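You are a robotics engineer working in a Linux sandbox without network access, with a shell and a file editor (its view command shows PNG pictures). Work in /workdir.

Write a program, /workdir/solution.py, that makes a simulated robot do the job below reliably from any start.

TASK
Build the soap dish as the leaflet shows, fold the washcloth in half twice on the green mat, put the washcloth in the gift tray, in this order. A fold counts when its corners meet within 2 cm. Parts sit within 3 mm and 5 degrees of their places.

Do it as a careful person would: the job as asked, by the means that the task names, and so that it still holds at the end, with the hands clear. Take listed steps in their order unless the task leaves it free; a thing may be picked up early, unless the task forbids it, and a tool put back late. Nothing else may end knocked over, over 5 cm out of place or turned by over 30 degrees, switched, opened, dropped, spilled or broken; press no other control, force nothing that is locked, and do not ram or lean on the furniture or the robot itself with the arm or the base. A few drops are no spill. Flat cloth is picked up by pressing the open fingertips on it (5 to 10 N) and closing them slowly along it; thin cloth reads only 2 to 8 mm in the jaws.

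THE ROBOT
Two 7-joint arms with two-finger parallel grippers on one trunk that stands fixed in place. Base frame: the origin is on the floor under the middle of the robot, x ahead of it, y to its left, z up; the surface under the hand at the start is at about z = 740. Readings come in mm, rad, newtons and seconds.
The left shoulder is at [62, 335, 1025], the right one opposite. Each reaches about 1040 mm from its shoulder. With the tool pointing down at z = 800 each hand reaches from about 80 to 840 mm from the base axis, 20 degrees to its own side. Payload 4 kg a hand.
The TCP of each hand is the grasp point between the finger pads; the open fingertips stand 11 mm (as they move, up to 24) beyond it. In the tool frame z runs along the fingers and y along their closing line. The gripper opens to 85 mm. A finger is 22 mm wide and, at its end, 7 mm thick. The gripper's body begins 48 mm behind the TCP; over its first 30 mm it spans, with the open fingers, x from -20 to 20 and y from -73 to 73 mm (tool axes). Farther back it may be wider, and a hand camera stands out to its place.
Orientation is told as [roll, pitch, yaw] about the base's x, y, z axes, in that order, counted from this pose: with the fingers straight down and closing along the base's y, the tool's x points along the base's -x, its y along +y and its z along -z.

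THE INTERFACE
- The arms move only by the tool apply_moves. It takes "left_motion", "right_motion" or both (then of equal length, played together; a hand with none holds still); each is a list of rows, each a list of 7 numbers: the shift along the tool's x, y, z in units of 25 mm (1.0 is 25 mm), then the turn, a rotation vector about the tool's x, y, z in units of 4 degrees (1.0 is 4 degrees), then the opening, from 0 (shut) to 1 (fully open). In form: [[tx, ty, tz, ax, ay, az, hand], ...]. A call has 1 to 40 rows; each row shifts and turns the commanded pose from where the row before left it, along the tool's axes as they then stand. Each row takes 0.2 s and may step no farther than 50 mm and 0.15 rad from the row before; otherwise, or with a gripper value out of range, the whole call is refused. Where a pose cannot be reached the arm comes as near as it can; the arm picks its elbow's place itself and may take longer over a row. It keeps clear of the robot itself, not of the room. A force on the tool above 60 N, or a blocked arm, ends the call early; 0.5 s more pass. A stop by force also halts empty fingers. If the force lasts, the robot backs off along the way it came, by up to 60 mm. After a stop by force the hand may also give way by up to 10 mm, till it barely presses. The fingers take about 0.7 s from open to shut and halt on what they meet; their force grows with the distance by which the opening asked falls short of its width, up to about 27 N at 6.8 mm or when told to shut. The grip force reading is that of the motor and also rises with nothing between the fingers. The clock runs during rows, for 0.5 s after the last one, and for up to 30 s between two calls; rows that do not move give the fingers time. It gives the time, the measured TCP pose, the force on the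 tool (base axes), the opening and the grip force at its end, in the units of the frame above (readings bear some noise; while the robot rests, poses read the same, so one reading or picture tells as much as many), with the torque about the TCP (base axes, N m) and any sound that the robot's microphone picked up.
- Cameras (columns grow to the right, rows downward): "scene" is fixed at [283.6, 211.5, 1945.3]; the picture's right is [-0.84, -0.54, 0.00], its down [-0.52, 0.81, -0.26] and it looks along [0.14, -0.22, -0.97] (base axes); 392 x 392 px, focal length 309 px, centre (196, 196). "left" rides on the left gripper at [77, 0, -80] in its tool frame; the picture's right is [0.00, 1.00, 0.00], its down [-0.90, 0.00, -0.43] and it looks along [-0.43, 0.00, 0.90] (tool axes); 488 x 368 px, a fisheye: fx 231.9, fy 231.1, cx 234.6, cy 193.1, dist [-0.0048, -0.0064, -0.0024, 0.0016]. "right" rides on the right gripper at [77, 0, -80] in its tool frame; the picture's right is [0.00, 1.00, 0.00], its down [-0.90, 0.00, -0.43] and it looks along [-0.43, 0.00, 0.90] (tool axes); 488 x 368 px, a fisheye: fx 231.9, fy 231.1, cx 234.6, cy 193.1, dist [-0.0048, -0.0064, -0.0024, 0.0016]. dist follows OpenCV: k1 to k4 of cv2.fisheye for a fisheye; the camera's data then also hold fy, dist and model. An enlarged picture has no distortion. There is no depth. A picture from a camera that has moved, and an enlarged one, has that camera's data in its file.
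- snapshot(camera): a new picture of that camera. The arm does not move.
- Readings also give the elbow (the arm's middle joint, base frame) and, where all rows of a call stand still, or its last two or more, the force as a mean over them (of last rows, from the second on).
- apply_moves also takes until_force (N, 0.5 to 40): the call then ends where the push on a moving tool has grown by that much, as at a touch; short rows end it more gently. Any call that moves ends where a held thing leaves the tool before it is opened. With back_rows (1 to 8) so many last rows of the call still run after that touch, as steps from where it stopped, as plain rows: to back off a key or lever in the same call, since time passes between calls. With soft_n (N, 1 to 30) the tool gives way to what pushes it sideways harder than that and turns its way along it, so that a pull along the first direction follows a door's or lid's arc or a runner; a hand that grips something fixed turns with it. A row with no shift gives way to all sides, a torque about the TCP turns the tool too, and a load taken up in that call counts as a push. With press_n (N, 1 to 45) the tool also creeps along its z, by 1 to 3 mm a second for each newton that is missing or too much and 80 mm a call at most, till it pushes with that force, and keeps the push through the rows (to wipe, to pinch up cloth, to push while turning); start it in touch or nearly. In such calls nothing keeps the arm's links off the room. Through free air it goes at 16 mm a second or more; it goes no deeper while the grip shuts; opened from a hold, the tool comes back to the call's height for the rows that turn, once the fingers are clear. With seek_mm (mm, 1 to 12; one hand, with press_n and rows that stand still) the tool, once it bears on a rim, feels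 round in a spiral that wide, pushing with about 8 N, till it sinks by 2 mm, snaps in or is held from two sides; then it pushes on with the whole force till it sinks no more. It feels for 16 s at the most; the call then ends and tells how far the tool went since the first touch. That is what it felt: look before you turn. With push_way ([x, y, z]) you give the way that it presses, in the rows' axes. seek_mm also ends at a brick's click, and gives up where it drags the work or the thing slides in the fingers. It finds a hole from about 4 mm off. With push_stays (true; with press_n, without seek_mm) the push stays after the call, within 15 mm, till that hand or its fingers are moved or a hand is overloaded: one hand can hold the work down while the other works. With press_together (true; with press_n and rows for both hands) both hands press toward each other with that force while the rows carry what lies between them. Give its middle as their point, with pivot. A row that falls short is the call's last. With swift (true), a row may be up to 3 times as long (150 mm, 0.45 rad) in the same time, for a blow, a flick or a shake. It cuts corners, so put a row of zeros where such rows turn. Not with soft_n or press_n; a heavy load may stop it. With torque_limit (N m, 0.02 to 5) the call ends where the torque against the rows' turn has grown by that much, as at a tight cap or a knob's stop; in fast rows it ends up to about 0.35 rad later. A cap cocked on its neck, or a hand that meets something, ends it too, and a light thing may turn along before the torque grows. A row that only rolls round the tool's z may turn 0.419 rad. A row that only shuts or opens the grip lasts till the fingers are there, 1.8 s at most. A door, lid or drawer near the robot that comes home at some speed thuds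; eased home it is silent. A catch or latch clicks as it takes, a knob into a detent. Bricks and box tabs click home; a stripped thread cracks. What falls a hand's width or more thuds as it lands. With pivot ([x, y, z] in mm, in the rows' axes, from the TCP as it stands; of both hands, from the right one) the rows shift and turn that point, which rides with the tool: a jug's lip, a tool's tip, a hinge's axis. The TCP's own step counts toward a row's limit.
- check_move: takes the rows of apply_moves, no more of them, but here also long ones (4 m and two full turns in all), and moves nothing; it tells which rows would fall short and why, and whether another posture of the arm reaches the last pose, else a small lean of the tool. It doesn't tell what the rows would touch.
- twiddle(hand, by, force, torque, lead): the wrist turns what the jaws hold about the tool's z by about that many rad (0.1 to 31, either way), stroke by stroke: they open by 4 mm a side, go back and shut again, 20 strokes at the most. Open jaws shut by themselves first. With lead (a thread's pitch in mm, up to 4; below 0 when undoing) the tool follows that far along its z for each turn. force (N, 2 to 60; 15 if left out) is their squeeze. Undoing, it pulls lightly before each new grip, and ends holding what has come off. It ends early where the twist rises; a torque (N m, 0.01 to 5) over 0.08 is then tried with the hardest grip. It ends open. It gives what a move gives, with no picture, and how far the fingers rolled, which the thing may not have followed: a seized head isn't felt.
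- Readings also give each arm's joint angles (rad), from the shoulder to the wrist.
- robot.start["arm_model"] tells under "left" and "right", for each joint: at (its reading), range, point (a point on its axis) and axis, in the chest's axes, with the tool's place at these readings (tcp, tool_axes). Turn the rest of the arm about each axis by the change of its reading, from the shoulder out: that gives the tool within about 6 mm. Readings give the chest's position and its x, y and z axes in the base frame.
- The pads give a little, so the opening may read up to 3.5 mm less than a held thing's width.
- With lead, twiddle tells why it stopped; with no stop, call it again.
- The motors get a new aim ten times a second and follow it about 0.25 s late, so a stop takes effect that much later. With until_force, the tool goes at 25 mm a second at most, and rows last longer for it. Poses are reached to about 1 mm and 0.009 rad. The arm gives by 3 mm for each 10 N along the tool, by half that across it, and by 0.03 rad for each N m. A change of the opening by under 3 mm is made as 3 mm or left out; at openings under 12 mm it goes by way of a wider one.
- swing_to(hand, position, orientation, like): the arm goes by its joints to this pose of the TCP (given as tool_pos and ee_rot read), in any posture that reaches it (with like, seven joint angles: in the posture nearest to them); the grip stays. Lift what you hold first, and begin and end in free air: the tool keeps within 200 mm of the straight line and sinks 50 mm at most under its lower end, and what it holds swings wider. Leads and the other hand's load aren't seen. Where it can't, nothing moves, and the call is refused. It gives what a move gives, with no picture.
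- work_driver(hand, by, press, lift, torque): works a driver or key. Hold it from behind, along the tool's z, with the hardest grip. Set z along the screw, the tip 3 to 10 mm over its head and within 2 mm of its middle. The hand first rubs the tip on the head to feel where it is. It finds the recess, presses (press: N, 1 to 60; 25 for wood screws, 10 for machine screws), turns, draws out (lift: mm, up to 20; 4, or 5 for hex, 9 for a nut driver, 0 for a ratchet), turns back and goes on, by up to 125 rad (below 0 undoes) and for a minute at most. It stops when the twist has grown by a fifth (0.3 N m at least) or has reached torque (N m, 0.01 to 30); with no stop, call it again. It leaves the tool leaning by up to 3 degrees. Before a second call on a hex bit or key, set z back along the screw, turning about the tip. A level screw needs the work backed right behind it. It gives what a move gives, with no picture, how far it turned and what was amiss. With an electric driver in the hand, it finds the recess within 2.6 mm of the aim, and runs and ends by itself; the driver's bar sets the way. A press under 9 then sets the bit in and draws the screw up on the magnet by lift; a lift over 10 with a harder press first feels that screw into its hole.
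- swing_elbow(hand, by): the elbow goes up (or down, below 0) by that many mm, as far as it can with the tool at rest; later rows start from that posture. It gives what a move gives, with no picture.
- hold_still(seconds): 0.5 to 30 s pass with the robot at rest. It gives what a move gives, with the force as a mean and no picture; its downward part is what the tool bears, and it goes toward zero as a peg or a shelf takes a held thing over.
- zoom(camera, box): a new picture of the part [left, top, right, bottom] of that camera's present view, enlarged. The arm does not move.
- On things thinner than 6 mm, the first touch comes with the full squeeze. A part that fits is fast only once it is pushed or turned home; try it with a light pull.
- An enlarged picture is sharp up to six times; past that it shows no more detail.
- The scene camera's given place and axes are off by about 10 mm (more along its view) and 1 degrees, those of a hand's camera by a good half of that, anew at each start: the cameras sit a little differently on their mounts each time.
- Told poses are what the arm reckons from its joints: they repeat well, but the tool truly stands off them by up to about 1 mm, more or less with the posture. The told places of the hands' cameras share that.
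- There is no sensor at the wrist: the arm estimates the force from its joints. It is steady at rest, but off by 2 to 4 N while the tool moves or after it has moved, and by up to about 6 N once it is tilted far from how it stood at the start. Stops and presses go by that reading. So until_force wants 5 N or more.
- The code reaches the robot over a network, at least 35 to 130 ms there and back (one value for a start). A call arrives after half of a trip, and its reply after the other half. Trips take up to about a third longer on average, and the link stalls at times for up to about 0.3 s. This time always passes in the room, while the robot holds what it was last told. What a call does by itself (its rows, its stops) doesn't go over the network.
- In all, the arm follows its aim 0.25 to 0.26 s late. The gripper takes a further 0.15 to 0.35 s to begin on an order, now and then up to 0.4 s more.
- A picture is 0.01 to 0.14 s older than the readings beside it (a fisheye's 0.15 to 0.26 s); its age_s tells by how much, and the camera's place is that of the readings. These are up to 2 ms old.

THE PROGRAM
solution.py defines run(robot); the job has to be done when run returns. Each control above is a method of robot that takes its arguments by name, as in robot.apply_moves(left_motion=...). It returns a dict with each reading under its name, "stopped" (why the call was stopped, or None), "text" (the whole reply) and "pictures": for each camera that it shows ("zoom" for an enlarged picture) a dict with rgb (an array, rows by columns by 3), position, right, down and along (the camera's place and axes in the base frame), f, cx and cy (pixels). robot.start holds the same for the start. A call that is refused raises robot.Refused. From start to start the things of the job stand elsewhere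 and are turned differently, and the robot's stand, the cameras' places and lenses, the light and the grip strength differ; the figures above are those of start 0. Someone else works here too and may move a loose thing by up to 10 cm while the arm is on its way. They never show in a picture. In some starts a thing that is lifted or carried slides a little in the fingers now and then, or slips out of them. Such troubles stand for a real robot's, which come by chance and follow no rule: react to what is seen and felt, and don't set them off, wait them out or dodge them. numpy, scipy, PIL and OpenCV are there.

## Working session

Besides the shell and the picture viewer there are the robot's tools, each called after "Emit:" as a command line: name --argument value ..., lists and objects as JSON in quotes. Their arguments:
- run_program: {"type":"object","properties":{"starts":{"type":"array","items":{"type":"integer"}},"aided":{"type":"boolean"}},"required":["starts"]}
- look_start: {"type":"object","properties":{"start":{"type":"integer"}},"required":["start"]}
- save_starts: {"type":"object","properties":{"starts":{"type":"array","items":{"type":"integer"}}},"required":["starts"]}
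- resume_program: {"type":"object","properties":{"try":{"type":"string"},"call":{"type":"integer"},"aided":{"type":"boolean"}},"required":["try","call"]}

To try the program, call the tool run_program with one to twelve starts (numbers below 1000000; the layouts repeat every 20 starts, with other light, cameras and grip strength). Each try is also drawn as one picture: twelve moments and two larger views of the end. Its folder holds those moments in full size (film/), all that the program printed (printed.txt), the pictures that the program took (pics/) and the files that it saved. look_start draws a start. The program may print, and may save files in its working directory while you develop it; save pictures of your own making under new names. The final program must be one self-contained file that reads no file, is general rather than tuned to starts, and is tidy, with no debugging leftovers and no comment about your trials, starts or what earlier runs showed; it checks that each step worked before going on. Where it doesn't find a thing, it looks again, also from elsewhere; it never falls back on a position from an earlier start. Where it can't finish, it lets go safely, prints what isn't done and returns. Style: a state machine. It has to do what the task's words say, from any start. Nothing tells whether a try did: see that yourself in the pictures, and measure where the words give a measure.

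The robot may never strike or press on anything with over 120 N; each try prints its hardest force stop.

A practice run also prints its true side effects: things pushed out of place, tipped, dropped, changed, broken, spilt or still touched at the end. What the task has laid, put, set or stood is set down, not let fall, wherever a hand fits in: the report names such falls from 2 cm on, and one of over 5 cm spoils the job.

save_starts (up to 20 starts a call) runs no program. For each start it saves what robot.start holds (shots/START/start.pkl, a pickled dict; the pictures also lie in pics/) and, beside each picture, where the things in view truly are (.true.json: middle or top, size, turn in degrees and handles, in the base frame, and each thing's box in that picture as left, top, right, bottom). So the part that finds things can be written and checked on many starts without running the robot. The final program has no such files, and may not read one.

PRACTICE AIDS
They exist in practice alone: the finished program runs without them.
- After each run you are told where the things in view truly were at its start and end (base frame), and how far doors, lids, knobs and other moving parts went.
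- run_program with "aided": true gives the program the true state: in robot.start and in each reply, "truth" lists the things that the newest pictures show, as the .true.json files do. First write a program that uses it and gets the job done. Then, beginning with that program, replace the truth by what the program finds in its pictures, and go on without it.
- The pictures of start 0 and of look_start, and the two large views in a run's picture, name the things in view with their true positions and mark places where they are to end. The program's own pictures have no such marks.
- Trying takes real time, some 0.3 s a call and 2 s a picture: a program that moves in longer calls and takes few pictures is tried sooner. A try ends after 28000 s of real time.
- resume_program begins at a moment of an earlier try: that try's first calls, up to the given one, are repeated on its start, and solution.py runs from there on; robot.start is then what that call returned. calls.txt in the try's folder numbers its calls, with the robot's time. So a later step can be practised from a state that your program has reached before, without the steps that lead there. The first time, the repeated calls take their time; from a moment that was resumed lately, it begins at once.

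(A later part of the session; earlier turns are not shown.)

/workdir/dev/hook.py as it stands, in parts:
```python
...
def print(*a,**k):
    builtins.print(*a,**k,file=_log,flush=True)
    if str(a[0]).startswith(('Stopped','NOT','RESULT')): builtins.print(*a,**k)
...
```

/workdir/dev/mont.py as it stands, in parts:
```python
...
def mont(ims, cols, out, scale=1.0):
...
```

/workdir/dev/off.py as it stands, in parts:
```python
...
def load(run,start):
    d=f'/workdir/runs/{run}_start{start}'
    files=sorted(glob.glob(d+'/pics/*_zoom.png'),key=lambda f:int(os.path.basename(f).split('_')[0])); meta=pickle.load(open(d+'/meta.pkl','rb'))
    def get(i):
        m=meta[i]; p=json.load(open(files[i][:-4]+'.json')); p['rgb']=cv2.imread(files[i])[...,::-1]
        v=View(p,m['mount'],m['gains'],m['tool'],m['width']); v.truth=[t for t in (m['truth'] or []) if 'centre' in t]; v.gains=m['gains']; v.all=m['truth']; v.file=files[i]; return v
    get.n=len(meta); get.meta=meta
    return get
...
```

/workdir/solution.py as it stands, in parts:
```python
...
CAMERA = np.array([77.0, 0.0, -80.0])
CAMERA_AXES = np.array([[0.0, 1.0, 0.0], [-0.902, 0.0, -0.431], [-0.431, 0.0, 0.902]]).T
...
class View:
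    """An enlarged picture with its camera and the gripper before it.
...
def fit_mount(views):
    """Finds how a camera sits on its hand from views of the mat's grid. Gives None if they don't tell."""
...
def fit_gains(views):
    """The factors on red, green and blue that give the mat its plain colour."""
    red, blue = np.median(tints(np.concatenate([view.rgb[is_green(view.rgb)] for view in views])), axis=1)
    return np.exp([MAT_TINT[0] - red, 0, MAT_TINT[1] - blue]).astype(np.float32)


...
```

Emit:
run_program --starts '[300,301,302,303,304,305,306,307,308,309,310,311]'

```text
start 300: the program ran to its end; ended at 1347 s after 632 calls; force stops 0; side effects: none; picture: runs/069_start300/film.png
truly, at the start (base frame, mm): soap dish frame middle [432.0, -258.0, 748.0], turned -102.0 degrees; wooden slat middle [583.0, -214.0, 754.0], turned -177.0 degrees; wooden slat middle [585.0, -252.0, 754.0], turned -177.0 degrees; wooden slat middle [587.0, -290.0, 754.0], turned -177.0 degrees; wooden slat middle [589.0, -328.0, 754.0], turned -177.0 degrees; wooden slat middle [591.0, -366.0, 754.0], turned -177.0 degrees; wooden slat middle [592.0, -404.0, 754.0], turned -177.0 degrees; violet soap bar middle [681.0, -305.0, 757.0], turned -87.0 degrees; washcloth middle [547.0, 248.0, 758.0], its own corners [[599.0, 202.0, 743.0], [500.0, 245.0, 743.0], [451.0, 346.0, 752.0], [683.0, 275.0, 745.0]], 44% lying open; green mat top [734.0, -80.0, 740.0], turned 90.0 degrees; gift tray top [634.0, -307.0, 745.0], turned -87.0 degrees; gift tray middle [634.0, -307.0, 752.0], turned -87.0 degrees; wing nut middle [661.0, -650.0, 758.0], turned -180.0 degrees; wing nut middle [661.0, -700.0, 758.0], turned -180.0 degrees; short wall middle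 [809.0, -650.0, 773.0], turned -180.0 degrees; wing nut middle [661.0, -750.0, 758.0], turned -180.0 degrees
truly, at the end (base frame, mm): soap dish frame middle [432.0, -258.0, 748.0], turned -102.0 degrees; wooden slat middle [419.0, -321.0, 759.0], turned 168.0 degrees; wooden slat middle [446.0, -194.0, 759.0], turned 168.0 degrees; wooden slat middle [435.0, -245.0, 759.0], turned 168.0 degrees; wooden slat middle [429.0, -270.0, 759.0], turned 168.0 degrees; wooden slat middle [424.0, -295.0, 759.0], turned 168.0 degrees; wooden slat middle [440.0, -220.0, 759.0], turned 168.0 degrees; violet soap bar middle [432.0, -257.0, 780.0], turned -102.0 degrees; washcloth middle [647.0, -277.0, 757.0], its own corners [[592.0, -331.0, 748.0], [585.0, -330.0, 775.0], [591.0, -342.0, 756.0], [591.0, -338.0, 751.0]], 26% lying open; green mat top [734.0, -80.0, 740.0], turned 90.0 degrees; gift tray top [634.0, -307.0, 745.0], turned -87.0 degrees; gift tray middle [634.0, -307.0, 752.0], turned -87.0 degrees
Done: build the soap dish
NOT done: fold the washcloth twice
Done: put the washcloth in the tray

start 301: the program ran to its end; ended at 406 s after 245 calls; force stops 0; side effects: none; picture: runs/069_start301/film.png
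truly, at the start (base frame, mm): soap dish frame middle [333.0, -227.0, 748.0], turned -94.0 degrees; wooden slat middle [530.0, -197.0, 754.0], turned 168.0 degrees; wooden slat middle [522.0, -235.0, 754.0], turned 168.0 degrees; wooden slat middle [515.0, -272.0, 754.0], turned 168.0 degrees; wooden slat middle [507.0, -309.0, 754.0], turned 168.0 degrees; wooden slat middle [500.0, -346.0, 754.0], turned 168.0 degrees; wooden slat middle [492.0, -384.0, 754.0], turned 168.0 degrees; violet soap bar middle [602.0, -309.0, 757.0], turned -102.0 degrees; washcloth middle [467.0, 223.0, 758.0], its own corners [[523.0, 183.0, 743.0], [420.0, 212.0, 743.0], [359.0, 307.0, 748.0], [596.0, 271.0, 744.0]], 44% lying open; green mat top [634.0, -80.0, 740.0], turned 90.0 degrees; gift tray top [556.0, -300.0, 745.0], turned -102.0 degrees; gift tray middle [556.0, -300.0, 752.0], turned -102.0 degrees; leaflet middle [845.0, -6.0, 873.0], turned -86.0 degrees
truly, at the end (base frame, mm): soap dish frame middle [334.0, -227.0, 748.0], turned -94.0 degrees; wooden slat middle [330.0, -292.0, 759.0], turned 176.0 degrees; wooden slat middle [333.0, -240.0, 759.0], turned 176.0 degrees; wooden slat middle [337.0, -188.0, 759.0], turned 176.0 degrees; wooden slat middle [339.0, -162.0, 759.0], turned 176.0 degrees; wooden slat middle [335.0, -214.0, 759.0], turned 176.0 degrees; wooden slat middle [331.0, -265.0, 759.0], turned 176.0 degrees; violet soap bar middle [334.0, -226.0, 780.0], turned -94.0 degrees; washcloth middle [576.0, -268.0, 757.0], its own corners [[509.0, -307.0, 748.0], [503.0, -309.0, 774.0], [504.0, -318.0, 755.0], [507.0, -319.0, 748.0]], 27% lying open; green mat top [634.0, -80.0, 740.0], turned 90.0 degrees; gift tray top [556.0, -300.0, 745.0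], turned -102.0 degrees; gift tray middle [556.0, -300.0, 752.0], turned -102.0 degrees; wing nut middle [561.0, -650.0, 758.0], turned -180.0 degrees; wing nut middle [561.0, -700.0, 758.0], turned -180.0 degrees
Done: build the soap dish
Done: fold the washcloth twice
Done: put the washcloth in the tray

start 302: the program ran to its end; ended at 409 s after 227 calls; force stops 0; side effects: none; picture: runs/069_start302/film.png
truly, at the start (base frame, mm): soap dish frame middle [411.0, -317.0, 748.0], turned -86.0 degrees; wooden slat middle [729.0, -369.0, 754.0], turned 88.0 degrees; wooden slat middle [691.0, -368.0, 754.0], turned 88.0 degrees; wooden slat middle [653.0, -366.0, 754.0], turned 88.0 degrees; wooden slat middle [615.0, -365.0, 754.0], turned 88.0 degrees; wooden slat middle [577.0, -364.0, 754.0], turned 88.0 degrees; wooden slat middle [539.0, -363.0, 754.0], turned 88.0 degrees; violet soap bar middle [631.0, -459.0, 757.0], turned 178.0 degrees; washcloth middle [625.0, 111.0, 760.0], its own corners [[663.0, 51.0, 743.0], [581.0, 118.0, 743.0], [564.0, 231.0, 749.0], [749.0, 118.0, 745.0]], 41% lying open; green mat top [734.0, -180.0, 740.0], turned 90.0 degrees; gift tray top [632.0, -412.0, 745.0], turned 178.0 degrees; gift tray middle [632.0, -412.0, 752.0], turned 178.0 degrees
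truly, at the end (base frame, mm): soap dish frame middle [410.0, -316.0, 748.0], turned -86.0 degrees; wooden slat middle [405.0, -251.0, 759.0], turned -176.0 degrees; wooden slat middle [408.0, -277.0, 759.0], turned -176.0 degrees; wooden slat middle [413.0, -355.0, 759.0], turned -176.0 degrees; wooden slat middle [415.0, -381.0, 759.0], turned -176.0 degrees; wooden slat middle [411.0, -329.0, 759.0], turned -176.0 degrees; wooden slat middle [410.0, -303.0, 759.0], turned -176.0 degrees; violet soap bar middle [410.0, -317.0, 780.0], turned 94.0 degrees; washcloth middle [660.0, -393.0, 757.0], its own corners [[602.0, -442.0, 748.0], [599.0, -450.0, 775.0], [601.0, -455.0, 752.0], [605.0, -454.0, 748.0]], 26% lying open; green mat top [734.0, -180.0, 740.0], turned 90.0 degrees; gift tray top [632.0, -412.0, 745.0], turned 178.0 degrees; gift tray middle [632.0, -412.0, 752.0], turned 178.0 degrees
Done: build the soap dish
Done: fold the washcloth twice
Done: put the washcloth in the tray

start 303: the program ran to its end; ended at 393 s after 245 calls; force stops 0; side effects: none; picture: runs/069_start303/film.png
truly, at the start (base frame, mm): soap dish frame middle [434.0, -207.0, 748.0], turned -100.0 degrees; wooden slat middle [574.0, -157.0, 754.0], turned 178.0 degrees; wooden slat middle [573.0, -195.0, 754.0], turned 178.0 degrees; wooden slat middle [572.0, -233.0, 754.0], turned 178.0 degrees; wooden slat middle [571.0, -271.0, 754.0], turned 178.0 degrees; wooden slat middle [570.0, -309.0, 754.0], turned 178.0 degrees; wooden slat middle [568.0, -347.0, 754.0], turned 178.0 degrees; violet soap bar middle [664.0, -255.0, 757.0], turned -92.0 degrees; washcloth middle [597.0, 313.0, 760.0], its own corners [[641.0, 257.0, 743.0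], [552.0, 314.0, 743.0], [521.0, 425.0, 749.0], [723.0, 325.0, 745.0]], 41% lying open; green mat top [734.0, -30.0, 740.0], turned 90.0 degrees; gift tray top [617.0, -254.0, 745.0], turned -92.0 degrees; gift tray middle [617.0, -254.0, 752.0], turned -92.0 degrees; wing nut middle [661.0, -600.0, 758.0], turned 180.0 degrees; wing nut middle [661.0, -650.0, 758.0], turned 180.0 degrees
truly, at the end (base frame, mm): soap dish frame middle [434.0, -208.0, 748.0], turned -100.0 degrees; wooden slat middle [436.0, -195.0, 759.0], turned 171.0 degrees; wooden slat middle [427.0, -246.0, 759.0], turned 170.0 degrees; wooden slat middle [445.0, -144.0, 759.0], turned 170.0 degrees; wooden slat middle [440.0, -169.0, 759.0], turned 170.0 degrees; wooden slat middle [424.0, -272.0, 759.0], turned 170.0 degrees; wooden slat middle [432.0, -221.0, 759.0], turned 170.0 degrees; violet soap bar middle [435.0, -207.0, 780.0], turned -99.0 degrees; washcloth middle [635.0, -223.0, 757.0], its own corners [[576.0, -272.0, 749.0], [572.0, -276.0, 775.0], [572.0, -283.0, 757.0], [577.0, -284.0, 751.0]], 26% lying open; green mat top [734.0, -30.0, 740.0], turned 90.0 degrees; gift tray top [617.0, -254.0, 745.0], turned -92.0 degrees; gift tray middle [617.0, -254.0, 752.0], turned -92.0 degrees
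Done: build the soap dish
Done: fold the washcloth twice
Done: put the washcloth in the tray

start 304: the program ran to its end; ended at 386 s after 228 calls; force stops 0; side effects: none; picture: runs/069_start304/film.png
truly, at the start (base frame, mm): soap dish frame middle [507.0, -84.0, 748.0], turned -89.0 degrees; wooden slat middle [628.0, -110.0, 754.0], turned -180.0 degrees; wooden slat middle [628.0, -148.0, 754.0], turned -180.0 degrees; wooden slat middle [628.0, -186.0, 754.0], turned -180.0 degrees; wooden slat middle [628.0, -224.0, 754.0], turned -180.0 degrees; wooden slat middle [628.0, -262.0, 754.0], turned -180.0 degrees; wooden slat middle [628.0, -300.0, 754.0], turned -180.0 degrees; violet soap bar middle [721.0, -205.0, 757.0], turned -90.0 degrees; washcloth middle [626.0, 342.0, 759.0], its own corners [[645.0, 274.0, 743.0], [563.0, 369.0, 744.0], [589.0, 466.0, 743.0], [735.0, 295.0, 744.0]], 37% lying open; green mat top [784.0, 20.0, 740.0], turned 90.0 degrees; gift tray top [674.0, -205.0, 745.0], turned -90.0 degrees; gift tray middle [674.0, -205.0, 752.0], turned -90.0 degrees
truly, at the end (base frame, mm): soap dish frame middle [507.0, -85.0, 748.0], turned -89.0 degrees; wooden slat middle [508.0, -124.0, 759.0], turned -180.0 degrees; wooden slat middle [507.0, -46.0, 759.0], turned 180.0 degrees; wooden slat middle [507.0, -20.0, 759.0], turned -179.0 degrees; wooden slat middle [508.0, -151.0, 759.0], turned -179.0 degrees; wooden slat middle [507.0, -72.0, 759.0], turned -179.0 degrees; wooden slat middle [508.0, -98.0, 759.0], turned -179.0 degrees; violet soap bar middle [508.0, -84.0, 780.0], turned -90.0 degrees; washcloth middle [691.0, -174.0, 757.0], its own corners [[629.0, -222.0, 749.0], [624.0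, -226.0, 775.0], [628.0, -235.0, 757.0], [633.0, -237.0, 752.0]], 27% lying open; green mat top [784.0, 20.0, 740.0], turned 90.0 degrees; gift tray top [674.0, -205.0, 745.0], turned -90.0 degrees
Done: build the soap dish
Done: fold the washcloth twice
Done: put the washcloth in the tray

start 305: the program ran to its end; ended at 1084 s after 513 calls; force stops 0; side effects: none; picture: runs/069_start305/film.png
truly, at the start (base frame, mm): soap dish frame middle [434.0, -139.0, 748.0], turned -86.0 degrees; wooden slat middle [681.0, -355.0, 754.0], turned -11.0 degrees; wooden slat middle [688.0, -318.0, 754.0], turned -11.0 degrees; wooden slat middle [695.0, -281.0, 754.0], turned -11.0 degrees; wooden slat middle [702.0, -243.0, 754.0], turned -11.0 degrees; wooden slat middle [709.0, -206.0, 754.0], turned -11.0 degrees; wooden slat middle [717.0, -169.0, 754.0], turned -11.0 degrees; violet soap bar middle [608.0, -245.0, 757.0], turned 79.0 degrees; washcloth middle [510.0, 292.0, 759.0], its own corners [[559.0, 238.0, 743.0], [463.0, 286.0, 743.0], [424.0, 389.0, 750.0], [633.0, 325.0, 745.0]], 43% lying open; green mat top [734.0, -30.0, 740.0], turned 90.0 degrees; gift tray top [654.0, -253.0, 745.0], turned 79.0 degrees; gift tray middle [654.0, -253.0, 752.0], turned 79.0 degrees
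truly, at the end (base frame, mm): soap dish frame middle [435.0, -140.0, 748.0], turned -86.0 degrees; wooden slat middle [440.0, -205.0, 759.0], turned 4.0 degrees; wooden slat middle [436.0, -153.0, 759.0], turned 4.0 degrees; wooden slat middle [431.0, -101.0, 759.0], turned 4.0 degrees; wooden slat middle [430.0, -75.0, 759.0], turned 4.0 degrees; wooden slat middle [434.0, -127.0, 759.0], turned 5.0 degrees; wooden slat middle [437.0, -179.0, 759.0], turned 4.0 degrees; violet soap bar middle [435.0, -139.0, 780.0], turned 95.0 degrees; washcloth middle [676.0, -225.0, 757.0], its own corners [[612.0, -262.0, 748.0], [608.0, -276.0, 750.0], [609.0, -279.0, 755.0], [605.0, -268.0, 774.0]], 27% lying open; green mat top [734.0, -30.0, 740.0], turned 90.0 degrees; gift tray top [654.0, -253.0, 745.0], turned 79.0 degrees; gift tray middle [654.0, -253.0, 752.0], turned 79.0 degrees
Done: build the soap dish
Done: fold the washcloth twice
Done: put the washcloth in the tray

start 306: the program ran to its end; ended at 828 s after 535 calls; force stops 0; side effects: none; picture: runs/069_start306/film.png
truly, at the start (base frame, mm): soap dish frame middle [440.0, -342.0, 748.0], turned -93.0 degrees; wooden slat middle [583.0, -227.0, 754.0], turned -167.0 degrees; wooden slat middle [592.0, -264.0, 754.0], turned -167.0 degrees; wooden slat middle [600.0, -301.0, 754.0], turned -167.0 degrees; wooden slat middle [608.0, -338.0, 754.0], turned -167.0 degrees; wooden slat middle [617.0, -376.0, 754.0], turned -167.0 degrees; wooden slat middle [625.0, -413.0, 754.0], turned -167.0 degrees; violet soap bar middle [695.0, -299.0, 757.0], turned -77.0 degrees; washcloth middle [556.0, 181.0, 759.0], its own corners [[615.0, 139.0, 743.0], [512.0, 170.0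, 743.0], [454.0, 273.0, 747.0], [681.0, 227.0, 745.0]], 44% lying open; green mat top [734.0, -130.0, 740.0], turned 90.0 degrees; gift tray top [649.0, -310.0, 745.0], turned -77.0 degrees; gift tray middle [649.0, -310.0, 752.0], turned -77.0 degrees
truly, at the end (base frame, mm): soap dish frame middle [441.0, -341.0, 748.0], turned -93.0 degrees; wooden slat middle [443.0, -302.0, 759.0], turned 178.0 degrees; wooden slat middle [441.0, -354.0, 759.0], turned 177.0 degrees; wooden slat middle [439.0, -380.0, 759.0], turned -3.0 degrees; wooden slat middle [438.0, -406.0, 759.0], turned 177.0 degrees; wooden slat middle [441.0, -328.0, 759.0], turned 177.0 degrees; wooden slat middle [444.0, -276.0, 759.0], turned 177.0 degrees; violet soap bar middle [354.0, -351.0, 752.0], turned 168.0 degrees; washcloth middle [556.0, 181.0, 759.0], its own corners [[615.0, 139.0, 743.0], [512.0, 170.0, 743.0], [454.0, 273.0, 747.0], [681.0, 227.0, 745.0]], 44% lying open; green mat top [734.0, -130.0, 740.0], turned 90.0 degrees; gift tray top [649.0, -310.0, 745.0], turned -77.0 degrees; gift tray middle [649.0, -310.0, 752.0], turned -77.0 degrees
Stopped: the soap was not found
NOT done: build the soap dish
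NOT done: fold the washcloth twice
NOT done: put the washcloth in the tray

start 307: the program ran to its end; ended at 401 s after 234 calls; force stops 0; side effects: none; picture: runs/069_start307/film.png
truly, at the start (base frame, mm): soap dish frame middle [381.0, -215.0, 748.0], turned 58.0 degrees; wooden slat middle [648.0, -299.0, 754.0], turned -4.0 degrees; wooden slat middle [650.0, -261.0, 754.0], turned -4.0 degrees; wooden slat middle [653.0, -223.0, 754.0], turned -4.0 degrees; wooden slat middle [656.0, -185.0, 754.0], turned -4.0 degrees; wooden slat middle [659.0, -147.0, 754.0], turned -4.0 degrees; wooden slat middle [661.0, -109.0, 754.0], turned -4.0 degrees; violet soap bar middle [562.0, -197.0, 757.0], turned 86.0 degrees; washcloth middle [552.0, 328.0, 760.0], its own corners [[601.0, 277.0, 743.0], [506.0, 330.0, 743.0], [472.0, 438.0, 748.0], [681.0, 342.0, 745.0]], 41% lying open; green mat top [684.0, 20.0, 740.0], turned 90.0 degrees; gift tray top [609.0, -201.0, 745.0], turned 86.0 degrees; gift tray middle [609.0, -201.0, 752.0], turned 86.0 degrees; leaflet middle [896.0, 50.0, 873.0], turned -93.0 degrees; wing nut middle [611.0, -550.0, 758.0], turned -180.0 degrees
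truly, at the end (base frame, mm): soap dish frame middle [380.0, -217.0, 748.0], turned 59.0 degrees; wooden slat middle [400.0, -184.0, 759.0], turned -31.0 degrees; wooden slat middle [414.0, -162.0, 759.0], turned -32.0 degrees; wooden slat middle [373.0, -228.0, 759.0], turned -31.0 degrees; wooden slat middle [387.0, -206.0, 759.0], turned -31.0 degrees; wooden slat middle [360.0, -250.0, 759.0], turned -32.0 degrees; wooden slat middle [346.0, -273.0, 759.0], turned -31.0 degrees; violet soap bar middle [381.0, -216.0, 780.0], turned 59.0 degrees; washcloth middle [626.0, -171.0, 757.0], its own corners [[567.0, -216.0, 748.0], [558.0, -221.0, 773.0], [561.0, -227.0, 755.0], [565.0, -228.0, 749.0]], 27% lying open; green mat top [684.0, 20.0, 740.0], turned 90.0 degrees; gift tray top [609.0, -201.0, 745.0], turned 86.0 degrees; wing nut middle [611.0, -550.0, 758.0], turned -180.0 degrees; wing nut middle [611.0, -600.0, 758.0], turned -180.0 degrees; gift tray middle [609.0, -201.0, 752.0], turned 86.0 degrees; wing nut middle [611.0, -650.0, 758.0], turned -180.0 degrees
Done: build the soap dish
Done: fold the washcloth twice
Done: put the washcloth in the tray

start 308: the program ran to its end; ended at 376 s after 227 calls; force stops 0; side effects: none; picture: runs/069_start308/film.png
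truly, at the start (base frame, mm): soap dish frame middle [332.0, -294.0, 748.0], turned -84.0 degrees; wooden slat middle [485.0, -311.0, 754.0], turned 179.0 degrees; wooden slat middle [485.0, -349.0, 754.0], turned 179.0 degrees; wooden slat middle [485.0, -387.0, 754.0], turned 179.0 degrees; wooden slat middle [484.0, -425.0, 754.0], turned 179.0 degrees; wooden slat middle [484.0, -463.0, 754.0], turned 179.0 degrees; wooden slat middle [483.0, -501.0, 754.0], turned 179.0 degrees; violet soap bar middle [577.0, -407.0, 757.0], turned -91.0 degrees; washcloth middle [505.0, 182.0, 759.0], its own corners [[553.0, 131.0, 743.0], [456.0, 179.0, 743.0], [421.0, 283.0, 749.0], [627.0, 209.0, 745.0]], 42% lying open; green mat top [634.0, -180.0, 740.0], turned 90.0 degrees; gift tray top [530.0, -407.0, 745.0], turned -91.0 degrees; wing nut middle [561.0, -750.0, 758.0], turned 180.0 degrees; gift tray middle [530.0, -407.0, 752.0], turned -91.0 degrees; wing nut middle [561.0, -800.0, 758.0], turned 180.0 degrees; short wall middle [709.0, -750.0, 773.0], turned 180.0 degrees; wing nut middle [561.0, -850.0, 758.0], turned 180.0 degrees
truly, at the end (base frame, mm): soap dish frame middle [333.0, -296.0, 748.0], turned -84.0 degrees; wooden slat middle [337.0, -335.0, 759.0], turned -174.0 degrees; wooden slat middle [334.0, -309.0, 759.0], turned -174.0 degrees; wooden slat middle [329.0, -257.0, 759.0], turned -174.0 degrees; wooden slat middle [326.0, -231.0, 759.0], turned -175.0 degrees; wooden slat middle [339.0, -360.0, 759.0], turned -174.0 degrees; wooden slat middle [331.0, -282.0, 759.0], turned -174.0 degrees; violet soap bar middle [332.0, -295.0, 780.0], turned 96.0 degrees; washcloth middle [549.0, -379.0, 757.0], its own corners [[490.0, -427.0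, 748.0], [482.0, -428.0, 776.0], [486.0, -438.0, 755.0], [488.0, -439.0, 748.0]], 27% lying open; green mat top [634.0, -180.0, 740.0], turned 90.0 degrees; gift tray top [530.0, -407.0, 745.0], turned -91.0 degrees; gift tray middle [530.0, -407.0, 752.0], turned -91.0 degrees
Done: build the soap dish
Done: fold the washcloth twice
Done: put the washcloth in the tray

start 309: the program ran to its end; ended at 617 s after 333 calls; force stops 0; side effects: none; picture: runs/069_start309/film.png
truly, at the start (base frame, mm): soap dish frame middle [384.0, -295.0, 748.0], turned -105.0 degrees; wooden slat middle [542.0, -210.0, 754.0], turned -179.0 degrees; wooden slat middle [542.0, -248.0, 754.0], turned -179.0 degrees; wooden slat middle [543.0, -286.0, 754.0], turned -179.0 degrees; wooden slat middle [544.0, -324.0, 754.0], turned -179.0 degrees; wooden slat middle [544.0, -362.0, 754.0], turned -179.0 degrees; wooden slat middle [545.0, -400.0, 754.0], turned -179.0 degrees; violet soap bar middle [636.0, -304.0, 757.0], turned -89.0 degrees; washcloth middle [515.0, 217.0, 761.0], its own corners [[556.0, 159.0, 743.0], [473.0, 228.0, 743.0], [458.0, 340.0, 750.0], [638.0, 212.0, 745.0]], 40% lying open; green mat top [684.0, -80.0, 740.0], turned 90.0 degrees; gift tray top [589.0, -304.0, 745.0], turned -89.0 degrees; gift tray middle [589.0, -304.0, 752.0], turned -89.0 degrees; wing nut middle [611.0, -650.0, 758.0], turned -180.0 degrees; leaflet middle [831.0, -76.0, 873.0], turned -93.0 degrees; wing nut middle [611.0, -700.0, 758.0], turned -180.0 degrees; short wall middle [759.0, -650.0, 773.0], turned -180.0 degrees
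truly, at the end (base frame, mm): soap dish frame middle [396.0, -224.0, 748.0], turned -106.0 degrees; wooden slat middle [386.0, -261.0, 759.0], turned 164.0 degrees; wooden slat middle [407.0, -186.0, 759.0], turned 164.0 degrees; wooden slat middle [378.0, -286.0, 759.0], turned 164.0 degrees; wooden slat middle [400.0, -211.0, 759.0], turned 164.0 degrees; wooden slat middle [413.0, -161.0, 759.0], turned 165.0 degrees; wooden slat middle [393.0, -236.0, 759.0], turned 164.0 degrees; violet soap bar middle [397.0, -223.0, 780.0], turned -105.0 degrees; washcloth middle [606.0, -270.0, 757.0], its own corners [[550.0, -335.0, 775.0], [553.0, -323.0, 748.0], [553.0, -339.0, 748.0], [552.0, -341.0, 764.0]], 26% lying open; green mat top [684.0, -80.0, 740.0], turned 90.0 degrees; gift tray top [589.0, -304.0, 745.0], turned -89.0 degrees; gift tray middle [589.0, -304.0, 752.0], turned -89.0 degrees; wing nut middle [611.0, -650.0, 758.0], turned -180.0 degrees
Done: build the soap dish
Done: fold the washcloth twice
Done: put the washcloth in the tray

start 310: the program ran to its end; ended at 366 s after 227 calls; force stops 0; side effects: none; picture: runs/069_start310/film.png
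truly, at the start (base frame, mm): soap dish frame middle [537.0, -375.0, 748.0], turned -96.0 degrees; wooden slat middle [673.0, -272.0, 754.0], turned -175.0 degrees; wooden slat middle [676.0, -309.0, 754.0], turned -175.0 degrees; wooden slat middle [680.0, -347.0, 754.0], turned -175.0 degrees; wooden slat middle [683.0, -385.0, 754.0], turned -175.0 degrees; wooden slat middle [686.0, -423.0, 754.0], turned -175.0 degrees; wooden slat middle [689.0, -461.0, 754.0], turned -175.0 degrees; violet soap bar middle [774.0, -358.0, 757.0], turned -85.0 degrees; washcloth middle [702.0, 209.0, 760.0], its own corners [[723.0, 136.0, 743.0], [650.0, 234.0, 743.0], [668.0, 335.0, 743.0], [809.0, 149.0, 744.0]], 40% lying open; green mat top [834.0, -130.0, 740.0], turned 90.0 degrees; gift tray top [727.0, -362.0, 745.0], turned -85.0 degrees; gift tray middle [727.0, -362.0, 752.0], turned -85.0 degrees
truly, at the end (base frame, mm): soap dish frame middle [538.0, -375.0, 748.0], turned -95.0 degrees; wooden slat middle [544.0, -311.0, 759.0], turned 175.0 degrees; wooden slat middle [539.0, -362.0, 759.0], turned 175.0 degrees; wooden slat middle [532.0, -440.0, 759.0], turned 175.0 degrees; wooden slat middle [534.0, -414.0, 759.0], turned 175.0 degrees; wooden slat middle [542.0, -336.0, 759.0], turned 175.0 degrees; wooden slat middle [537.0, -388.0, 759.0], turned 175.0 degrees; violet soap bar middle [539.0, -375.0, 780.0], turned -96.0 degrees; washcloth middle [743.0, -332.0, 757.0], its own corners [[687.0, -384.0, 748.0], [678.0, -386.0, 774.0], [687.0, -401.0, 760.0], [688.0, -397.0, 755.0]], 28% lying open; green mat top [834.0, -130.0, 740.0], turned 90.0 degrees; gift tray top [727.0, -362.0, 745.0], turned -85.0 degrees
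Done: build the soap dish
Done: fold the washcloth twice
Done: put the washcloth in the tray

start 311: the program ran to its end; ended at 1020 s after 463 calls; force stops 0; side effects: none; picture: runs/069_start311/film.png
truly, at the start (base frame, mm): soap dish frame middle [338.0, -264.0, 748.0], turned -81.0 degrees; wooden slat middle [478.0, -260.0, 754.0], turned -180.0 degrees; wooden slat middle [478.0, -298.0, 754.0], turned -180.0 degrees; wooden slat middle [478.0, -336.0, 754.0], turned -180.0 degrees; wooden slat middle [478.0, -374.0, 754.0], turned -180.0 degrees; wooden slat middle [478.0, -412.0, 754.0], turned -180.0 degrees; wooden slat middle [478.0, -450.0, 754.0], turned -180.0 degrees; violet soap bar middle [571.0, -355.0, 757.0], turned -90.0 degrees; washcloth middle [454.0, 195.0, 759.0], its own corners [[515.0, 155.0, 743.0], [397.0, 172.0, 744.0], [344.0, 257.0, 745.0], [568.0, 237.0, 744.0]], 38% lying open; green mat top [634.0, -130.0, 740.0], turned 90.0 degrees; gift tray top [524.0, -355.0, 745.0], turned -90.0 degrees; gift tray middle [524.0, -355.0, 752.0], turned -90.0 degrees; wing nut middle [561.0, -700.0, 758.0], turned -180.0 degrees; leaflet middle [785.0, -50.0, 873.0], turned -85.0 degrees; wing nut middle [561.0, -750.0, 758.0], turned -180.0 degrees; short wall middle [709.0, -700.0, 773.0], turned -180.0 degrees
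truly, at the end (base frame, mm): soap dish frame middle [338.0, -265.0, 748.0], turned -81.0 degrees; wooden slat middle [329.0, -201.0, 759.0], turned -171.0 degrees; wooden slat middle [336.0, -252.0, 759.0], turned -171.0 degrees; wooden slat middle [349.0, -329.0, 759.0], turned -171.0 degrees; wooden slat middle [344.0, -304.0, 759.0], turned -171.0 degrees; wooden slat middle [333.0, -227.0, 759.0], turned -172.0 degrees; wooden slat middle [341.0, -278.0, 759.0], turned -171.0 degrees; violet soap bar middle [338.0, -264.0, 780.0], turned 99.0 degrees; washcloth middle [539.0, -323.0, 757.0], its own corners [[483.0, -373.0, 748.0], [476.0, -377.0, 773.0], [477.0, -386.0, 757.0], [481.0, -388.0, 752.0]], 28% lying open; green mat top [634.0, -130.0, 740.0], turned 90.0 degrees; gift tray top [524.0, -355.0, 745.0], turned -90.0 degrees; gift tray middle [524.0, -355.0, 752.0], turned -90.0 degrees
Done: build the soap dish
Done: fold the washcloth twice
Done: put the washcloth in the tray
```

```bash
cd /workdir; cp solution.py dev/final_069.py; ls runs/069_start306 runs/069_start306/pics | head -30; ls runs/069_start306/pics | wc -l; sed -n 1,5p runs/069_start306/calls.txt; cat dev/mont.py dev/m.sh
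```

```text
runs/069_start306:
calls.txt
film
film.png
pics
printed.txt
solution.py

runs/069_start306/pics:
000_left.json
000_left.png
000_right.json
000_right.png
000_scene.json
000_scene.png
002_left.json
002_left.png
003_right.json
003_right.png
009_zoom.json
009_zoom.png
010_zoom.json
010_zoom.png
013_zoom.json
013_zoom.png
014_zoom.json
014_zoom.png
016_zoom.json
016_zoom.png
017_zoom.json
430
1 1.1 s hold_still
2 1.2 s snapshot
3 1.4 s snapshot
4 9.9 s swing_to
5 18.1 s swing_to
import sys, cv2, numpy as np
def mont(ims, cols, out, scale=1.0):
    ims=[cv2.imread(i) if isinstance(i,str) else i for i in ims]
    ims=[cv2.resize(i,None,fx=scale,fy=scale,interpolation=cv2.INTER_AREA if scale<1 else cv2.INTER_CUBIC) for i in ims]
    H=max(i.shape[0] for i in ims); W=max(i.shape[1] for i in ims)
    rows=(len(ims)+cols-1)//cols
    g=np.zeros((rows*H,cols*W,3),np.uint8)
    for k,i in enumerate(ims):
        if i.ndim==2: i=np.dstack([i]*3)
        g[(k//cols)*H:(k//cols)*H+i.shape[0],(k%cols)*W:(k%cols)*W+i.shape[1]]=i
    cv2.imwrite(out,g)
if __name__=='__main__':
    mont(sys.argv[4:], int(sys.argv[2]), sys.argv[1], float(sys.argv[3]))
#!/bin/bash
# m.sh RUN scale name1 name2 ... : rows = names, columns = starts
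R=$1; S=$2; shift; shift
D=$(ls -d runs/${R}_start* | sort -V); N=$(echo "$D" | wc -l); F=""
for n in "$@"; do for d in $D; do [ -f $d/$n ] && F="$F $d/$n" || F="$F dev/blank.png"; done; done
python3 dev/mont.py v/a.png ${COLS:-$N} $S $F; echo $D
```

View /workdir/runs/069_start306/film.png

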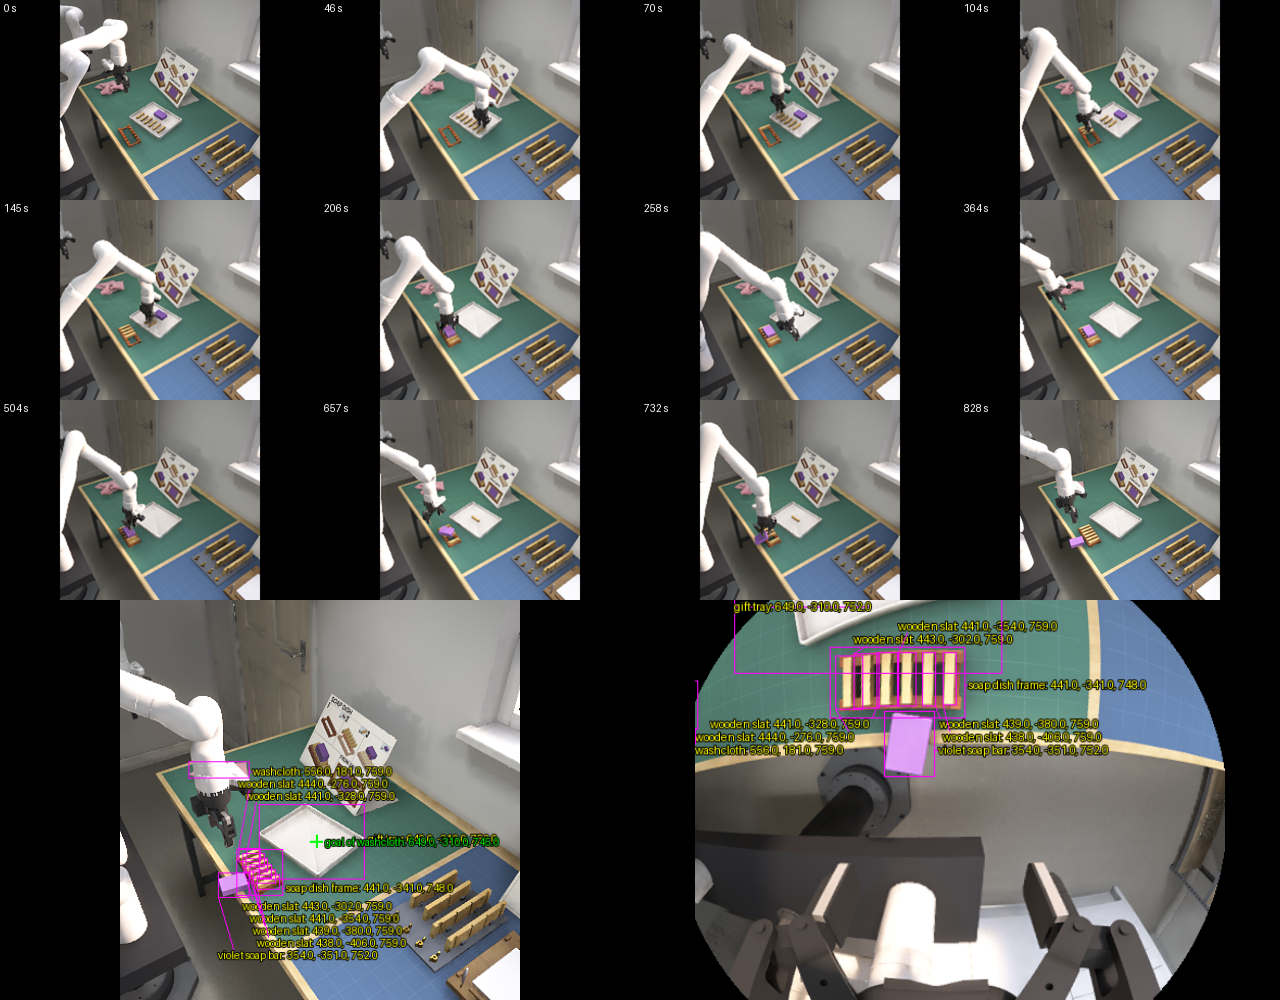

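```bash
cd /workdir; D=runs/069_start306; awk '$2>195 && $2<300' $D/calls.txt | awk '{printf "%s:%s:%s  ", $1,$2,substr($4,1,5)}'; echo; ls $D/pics/*zoom.png | sed 's/.*\///' | tr '\n' ' ' | cut -c1-1500; cat $D/pics/009_zoom.json
```

```text
140:200.5:apply  141:200.6:zoom  142:200.8:zoom  143:201.7:apply  144:203.5:apply  145:204.4:apply  146:205.6:apply  147:206.9:apply  148:210.9:apply  149:211.0:zoom  150:213.6:apply  151:213.7:zoom  152:216.5:apply  153:216.6:zoom  154:218.9:apply  155:219.1:zoom  156:222.2:apply  157:222.3:zoom  158:226.1:apply  159:226.2:zoom  160:228.8:apply  161:228.9:zoom  162:230.6:apply  163:230.7:zoom  164:234.0:apply  165:234.1:zoom  166:236.9:apply  167:237.1:zoom  168:239.4:apply  169:239.6:zoom  170:242.7:apply  171:242.8:zoom  172:245.7:apply  173:245.8:zoom  174:248.6:apply  175:248.7:zoom  176:251.1:apply  177:251.2:zoom  178:254.1:apply  179:254.2:zoom  180:258.2:apply  181:258.4:zoom  182:261.5:apply  183:261.7:zoom  184:265.3:apply  185:265.4:zoom  186:268.2:apply  187:268.3:zoom  188:270.7:apply  189:270.9:zoom  190:274.0:apply  191:274.1:zoom  192:276.9:apply  193:277.1:zoom  194:279.9:apply  195:280.0:zoom  196:282.4:apply  197:282.5:zoom  198:285.4:apply  199:285.5:zoom  200:289.6:apply  201:289.7:zoom  202:293.4:apply  203:293.5:zoom  204:297.4:apply  205:297.5:zoom  
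009_zoom.png 010_zoom.png 013_zoom.png 014_zoom.png 016_zoom.png 017_zoom.png 021_zoom.png 023_zoom.png 024_zoom.png 027_zoom.png 029_zoom.png 032_zoom.png 039_zoom.png 040_zoom.png 049_zoom.png 051_zoom.png 054_zoom.png 061_zoom.png 062_zoom.png 071_zoom.png 073_zoom.png 076_zoom.png 083_zoom.png 084_zoom.png 093_zoom.png 095_zoom.png 098_zoom.png 105_zoom.png 106_zoom.png 114_zoom.png 117_zoom.png 119_zoom.png 126_zoom.png 127_zoom.png 135_zoom.png 137_zoom.png 140_zoom.png 147_zoom.png 148_zoom.png 155_zoom.png 156_zoom.png 159_zoom.png 161_zoom.png 168_zoom.png 169_zoom.png 177_zoom.png 179_zoom.png 182_zoom.png 184_zoom.png 186_zoom.png 188_zoom.png 191_zoom.png 193_zoom.png 195_zoom.png 197_zoom.png 199_zoom.png 202_zoom.png 204_zoom.png 206_zoom.png 208_zoom.png 210_zoom.png 213_zoom.png 215_zoom.png 217_zoom.png 219_zoom.png 221_zoom.png 224_zoom.png 226_zoom.png 228_zoom.png 230_zoom.png 232_zoom.png 235_zoom.png 237_zoom.png 239_zoom.png 241_zoom.png 244_zoom.png 246_zoom.png 248_zoom.png 250_zoom.png 252_zoom.png 254_zoom.png 257_zoom.png 259_zoom.png 261_zoom.png 263_zoom.png 265_zoom.png 267_zoom.png 270_zoom.png 272_zoom.png 274_zoom.png 276_zoom.png 278_zoom.png 280_zoom.png 283_zoom.png 285_zoom.png 287_zoom.png 289_zoom.png 291_zoom.png 293_zoom.png 295_zoom.png 298_zoom.png 300_zoom.png 302_zoom.png 304_zoom.png 306_zoom.png 308_zoom.png 310_zoom.png 312_zoom.png 315_zoom.png 317_zoom.png 319_zoom.png 321_zoom.png 323_zoom.png 325_zoom.png 328_zoom.png 330_z
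{"position": [519.7, 189.9, 979.4], "right": [-0.9856, -0.1687, -0.0025], "down": [-0.1642, 0.9557, 0.2442], "along": [-0.0388, 0.2412, -0.9698], "f": 182.3, "cx": 240.6, "cy": 280.4, "age_s": 0.254}
```

```bash
cd /workdir; cat dev/seat.py | head -60; cat dev/v.py | head -40
```

```text
import warnings; warnings.simplefilter('ignore')
import sys; sys.path.insert(0,'/workdir/dev')
from off import *
from multiprocessing import Pool

def one(d):
    run,st=os.path.basename(d).split('_start'); out=[]
    try: g=load(run,st)
    except Exception: return out
    state=''
    for l in open(d+'/log.txt'):
        if not l.startswith(' '): state=l.split()[0]
        if '[view' in l: last=int(l.split()[1][:-1])
        if state=='inspect_dish' and l.startswith('    frame') and float(l.split()[-1])>0.6:
            v=g(last)
            try: f=true_frame(v)
            except Exception: continue
            f,gr=FRAME.fit(v,f,LYING,6.0); ft=true_frame(v)
            S=[((np.array(t['centre'])-ft[:3])@axes_of(ft),t['tilt']) for t in v.truth if t['name']=='wooden slat']
            soap=[pose(*t['centre'],math.radians(t['yaw'])) for t in v.truth if 'soap bar' in t['name'] and length(np.array(t['centre'][:2])-f[:2])<20]
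            for p in POCKETS:
                near=[(q,t) for q,t in S if abs(q[0]-p)<13 and abs(q[1])<25]
                ok=any(abs(q[0]-p)<2.5 and abs(q[1])<2.5 and q[2]<20 and t%180<3 for q,t in near)
                goal=seat(f,p); slat,grade=SEATED_SLAT.fit(v,goal,LYING,2.5,partly=True); S_=flanks(v,goal); e=([overhang(x) for x in S_]+[9,9])[:2]; cov=any(is_violet(x).mean()>.1 for x in S_)
                if cov: continue
                pass
                out.append((run,int(st),last,p,bool(soap),'ok' if ok else 'bad' if near else 'none',float(grade),float(abs((slat-goal)[:2]@unit(goal[5]))),float(abs(slat[5]-goal[5])),[(q.round().tolist(),t) for q,t in near],float(abs(e[0]+e[1])),float(np.abs(e).max()),*e))
    return out
if __name__=='__main__':
    D=[d for r in sys.argv[1:] for d in sorted(glob.glob(f'/workdir/runs/{r}_start*')) if os.path.exists(d+'/log.txt')]
    R=sum(Pool(8).map(one,D),[]); pickle.dump(R,open('/tmp/seat.pkl','wb'))
    acc=lambda r:r[6]>0.5 and r[7]<1.9 and r[11]<=1.7 and r[8]<0.05
    for soap in (False,True):
      for kind in ('ok','bad','none'):
        X=[r for r in R if r[5]==kind and r[4]==soap]
        if X: print(soap,kind,len(X),'accepted',sum(map(acc,X)),np.percentile([r[6] for r in X],[0,2,10,50,90,100]),np.percentile([r[7] for r in X],[0,50,90,99.5,100]),np.percentile([r[10] for r in X],[0,50,90,99,99.7,100]),np.percentile([r[11] for r in X],[0,5,50,90,99,99.7,100]))
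    seen=set()
    for r in R:
        if (r[0],r[1],r[3]) in seen: continue
        if (acc(r)!=(r[5]=='ok') or r[5]=='bad' and r[0]=='051'): seen.add((r[0],r[1],r[3])); print(r[:4],r[5],np.round(r[6:9],2),r[9],np.round(r[10:],2))
def pick_pack(n): pass
```

```bash
cd /workdir; cat > dev/rp.py <<'EOF'
import warnings; warnings.simplefilter('ignore')
import sys, json, glob, os
sys.path.insert(0,'/workdir'); sys.path.insert(0,'/workdir/dev')
from solution import *
from mont import mont
def pic(d,n):
    j=json.load(open(f'{d}/pics/{n:03d}_zoom.json')); j['rgb']=cv2.imread(f'{d}/pics/{n:03d}_zoom.png')[...,::-1]; return j
def nums(d): return sorted(int(os.path.basename(p).split('_')[0]) for p in glob.glob(d+'/pics/*_zoom.png'))
def tool_of(j):
    A=np.column_stack([j['right'],j['down'],j['along']]); T=A@CAMERA_AXES.T
    U,_,V=np.linalg.svd(T); T=U@V
    r=Rotation.from_matrix(T*[-1,1,-1]).as_euler('xyz')
    return np.r_[np.array(j['position'])-T@CAMERA,r]
def loader(d):
    N=nums(d); cal={}
    for h,ks in (('left',N[0:6:2]),('right',N[1:6:2])):
        vs=[View(pic(d,k),np.zeros(6),np.ones(3,np.float32),tool_of(pic(d,k)),85) for k in ks]
        cal[h]=fit_mount(vs),fit_gains(vs)
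    def get(n,hand='right',width=85):
        j=pic(d,n); return View(j,*cal[hand],tool_of(j),width)
    return get
EOF
cat > /tmp/a.py <<'EOF'
sys_path=__import__('sys').path.insert(0,'/workdir/dev')
from rp import *
d='/workdir/runs/069_start306'; g=loader(d)
for n in nums(d):
    if 130<n<185: print(n,pic(d,n)['position'],pic(d,n)['f'])
mont([f'{d}/pics/{n:03d}_zoom.png' for n in (135,156,159,177,179,182)],3,'/workdir/v/a.png',1.0)
EOF
python3 /tmp/a.py
```

```text
135 [439.8, -342.0, 910.5] 222.0
137 [648.2, -309.9, 990.8] 182.3
140 [681.0, -323.1, 891.4] 568.5
147 [512.0, -410.0, 892.7] 549.9
148 [512.0, -410.0, 892.7] 332.6
155 [439.6, -341.6, 910.2] 221.8
156 [439.6, -341.7, 910.2] 221.8
159 [648.9, -311.8, 990.4] 182.3
161 [711.9, -375.2, 889.1] 533.1
168 [443.0, -264.5, 889.1] 441.7
169 [443.0, -264.5, 889.0] 290.5
177 [439.6, -342.0, 910.5] 221.9
179 [648.1, -311.4, 990.3] 182.3
182 [479.0, -342.7, 990.2] 182.3
184 [543.3, -326.2, 990.8] 182.3
```

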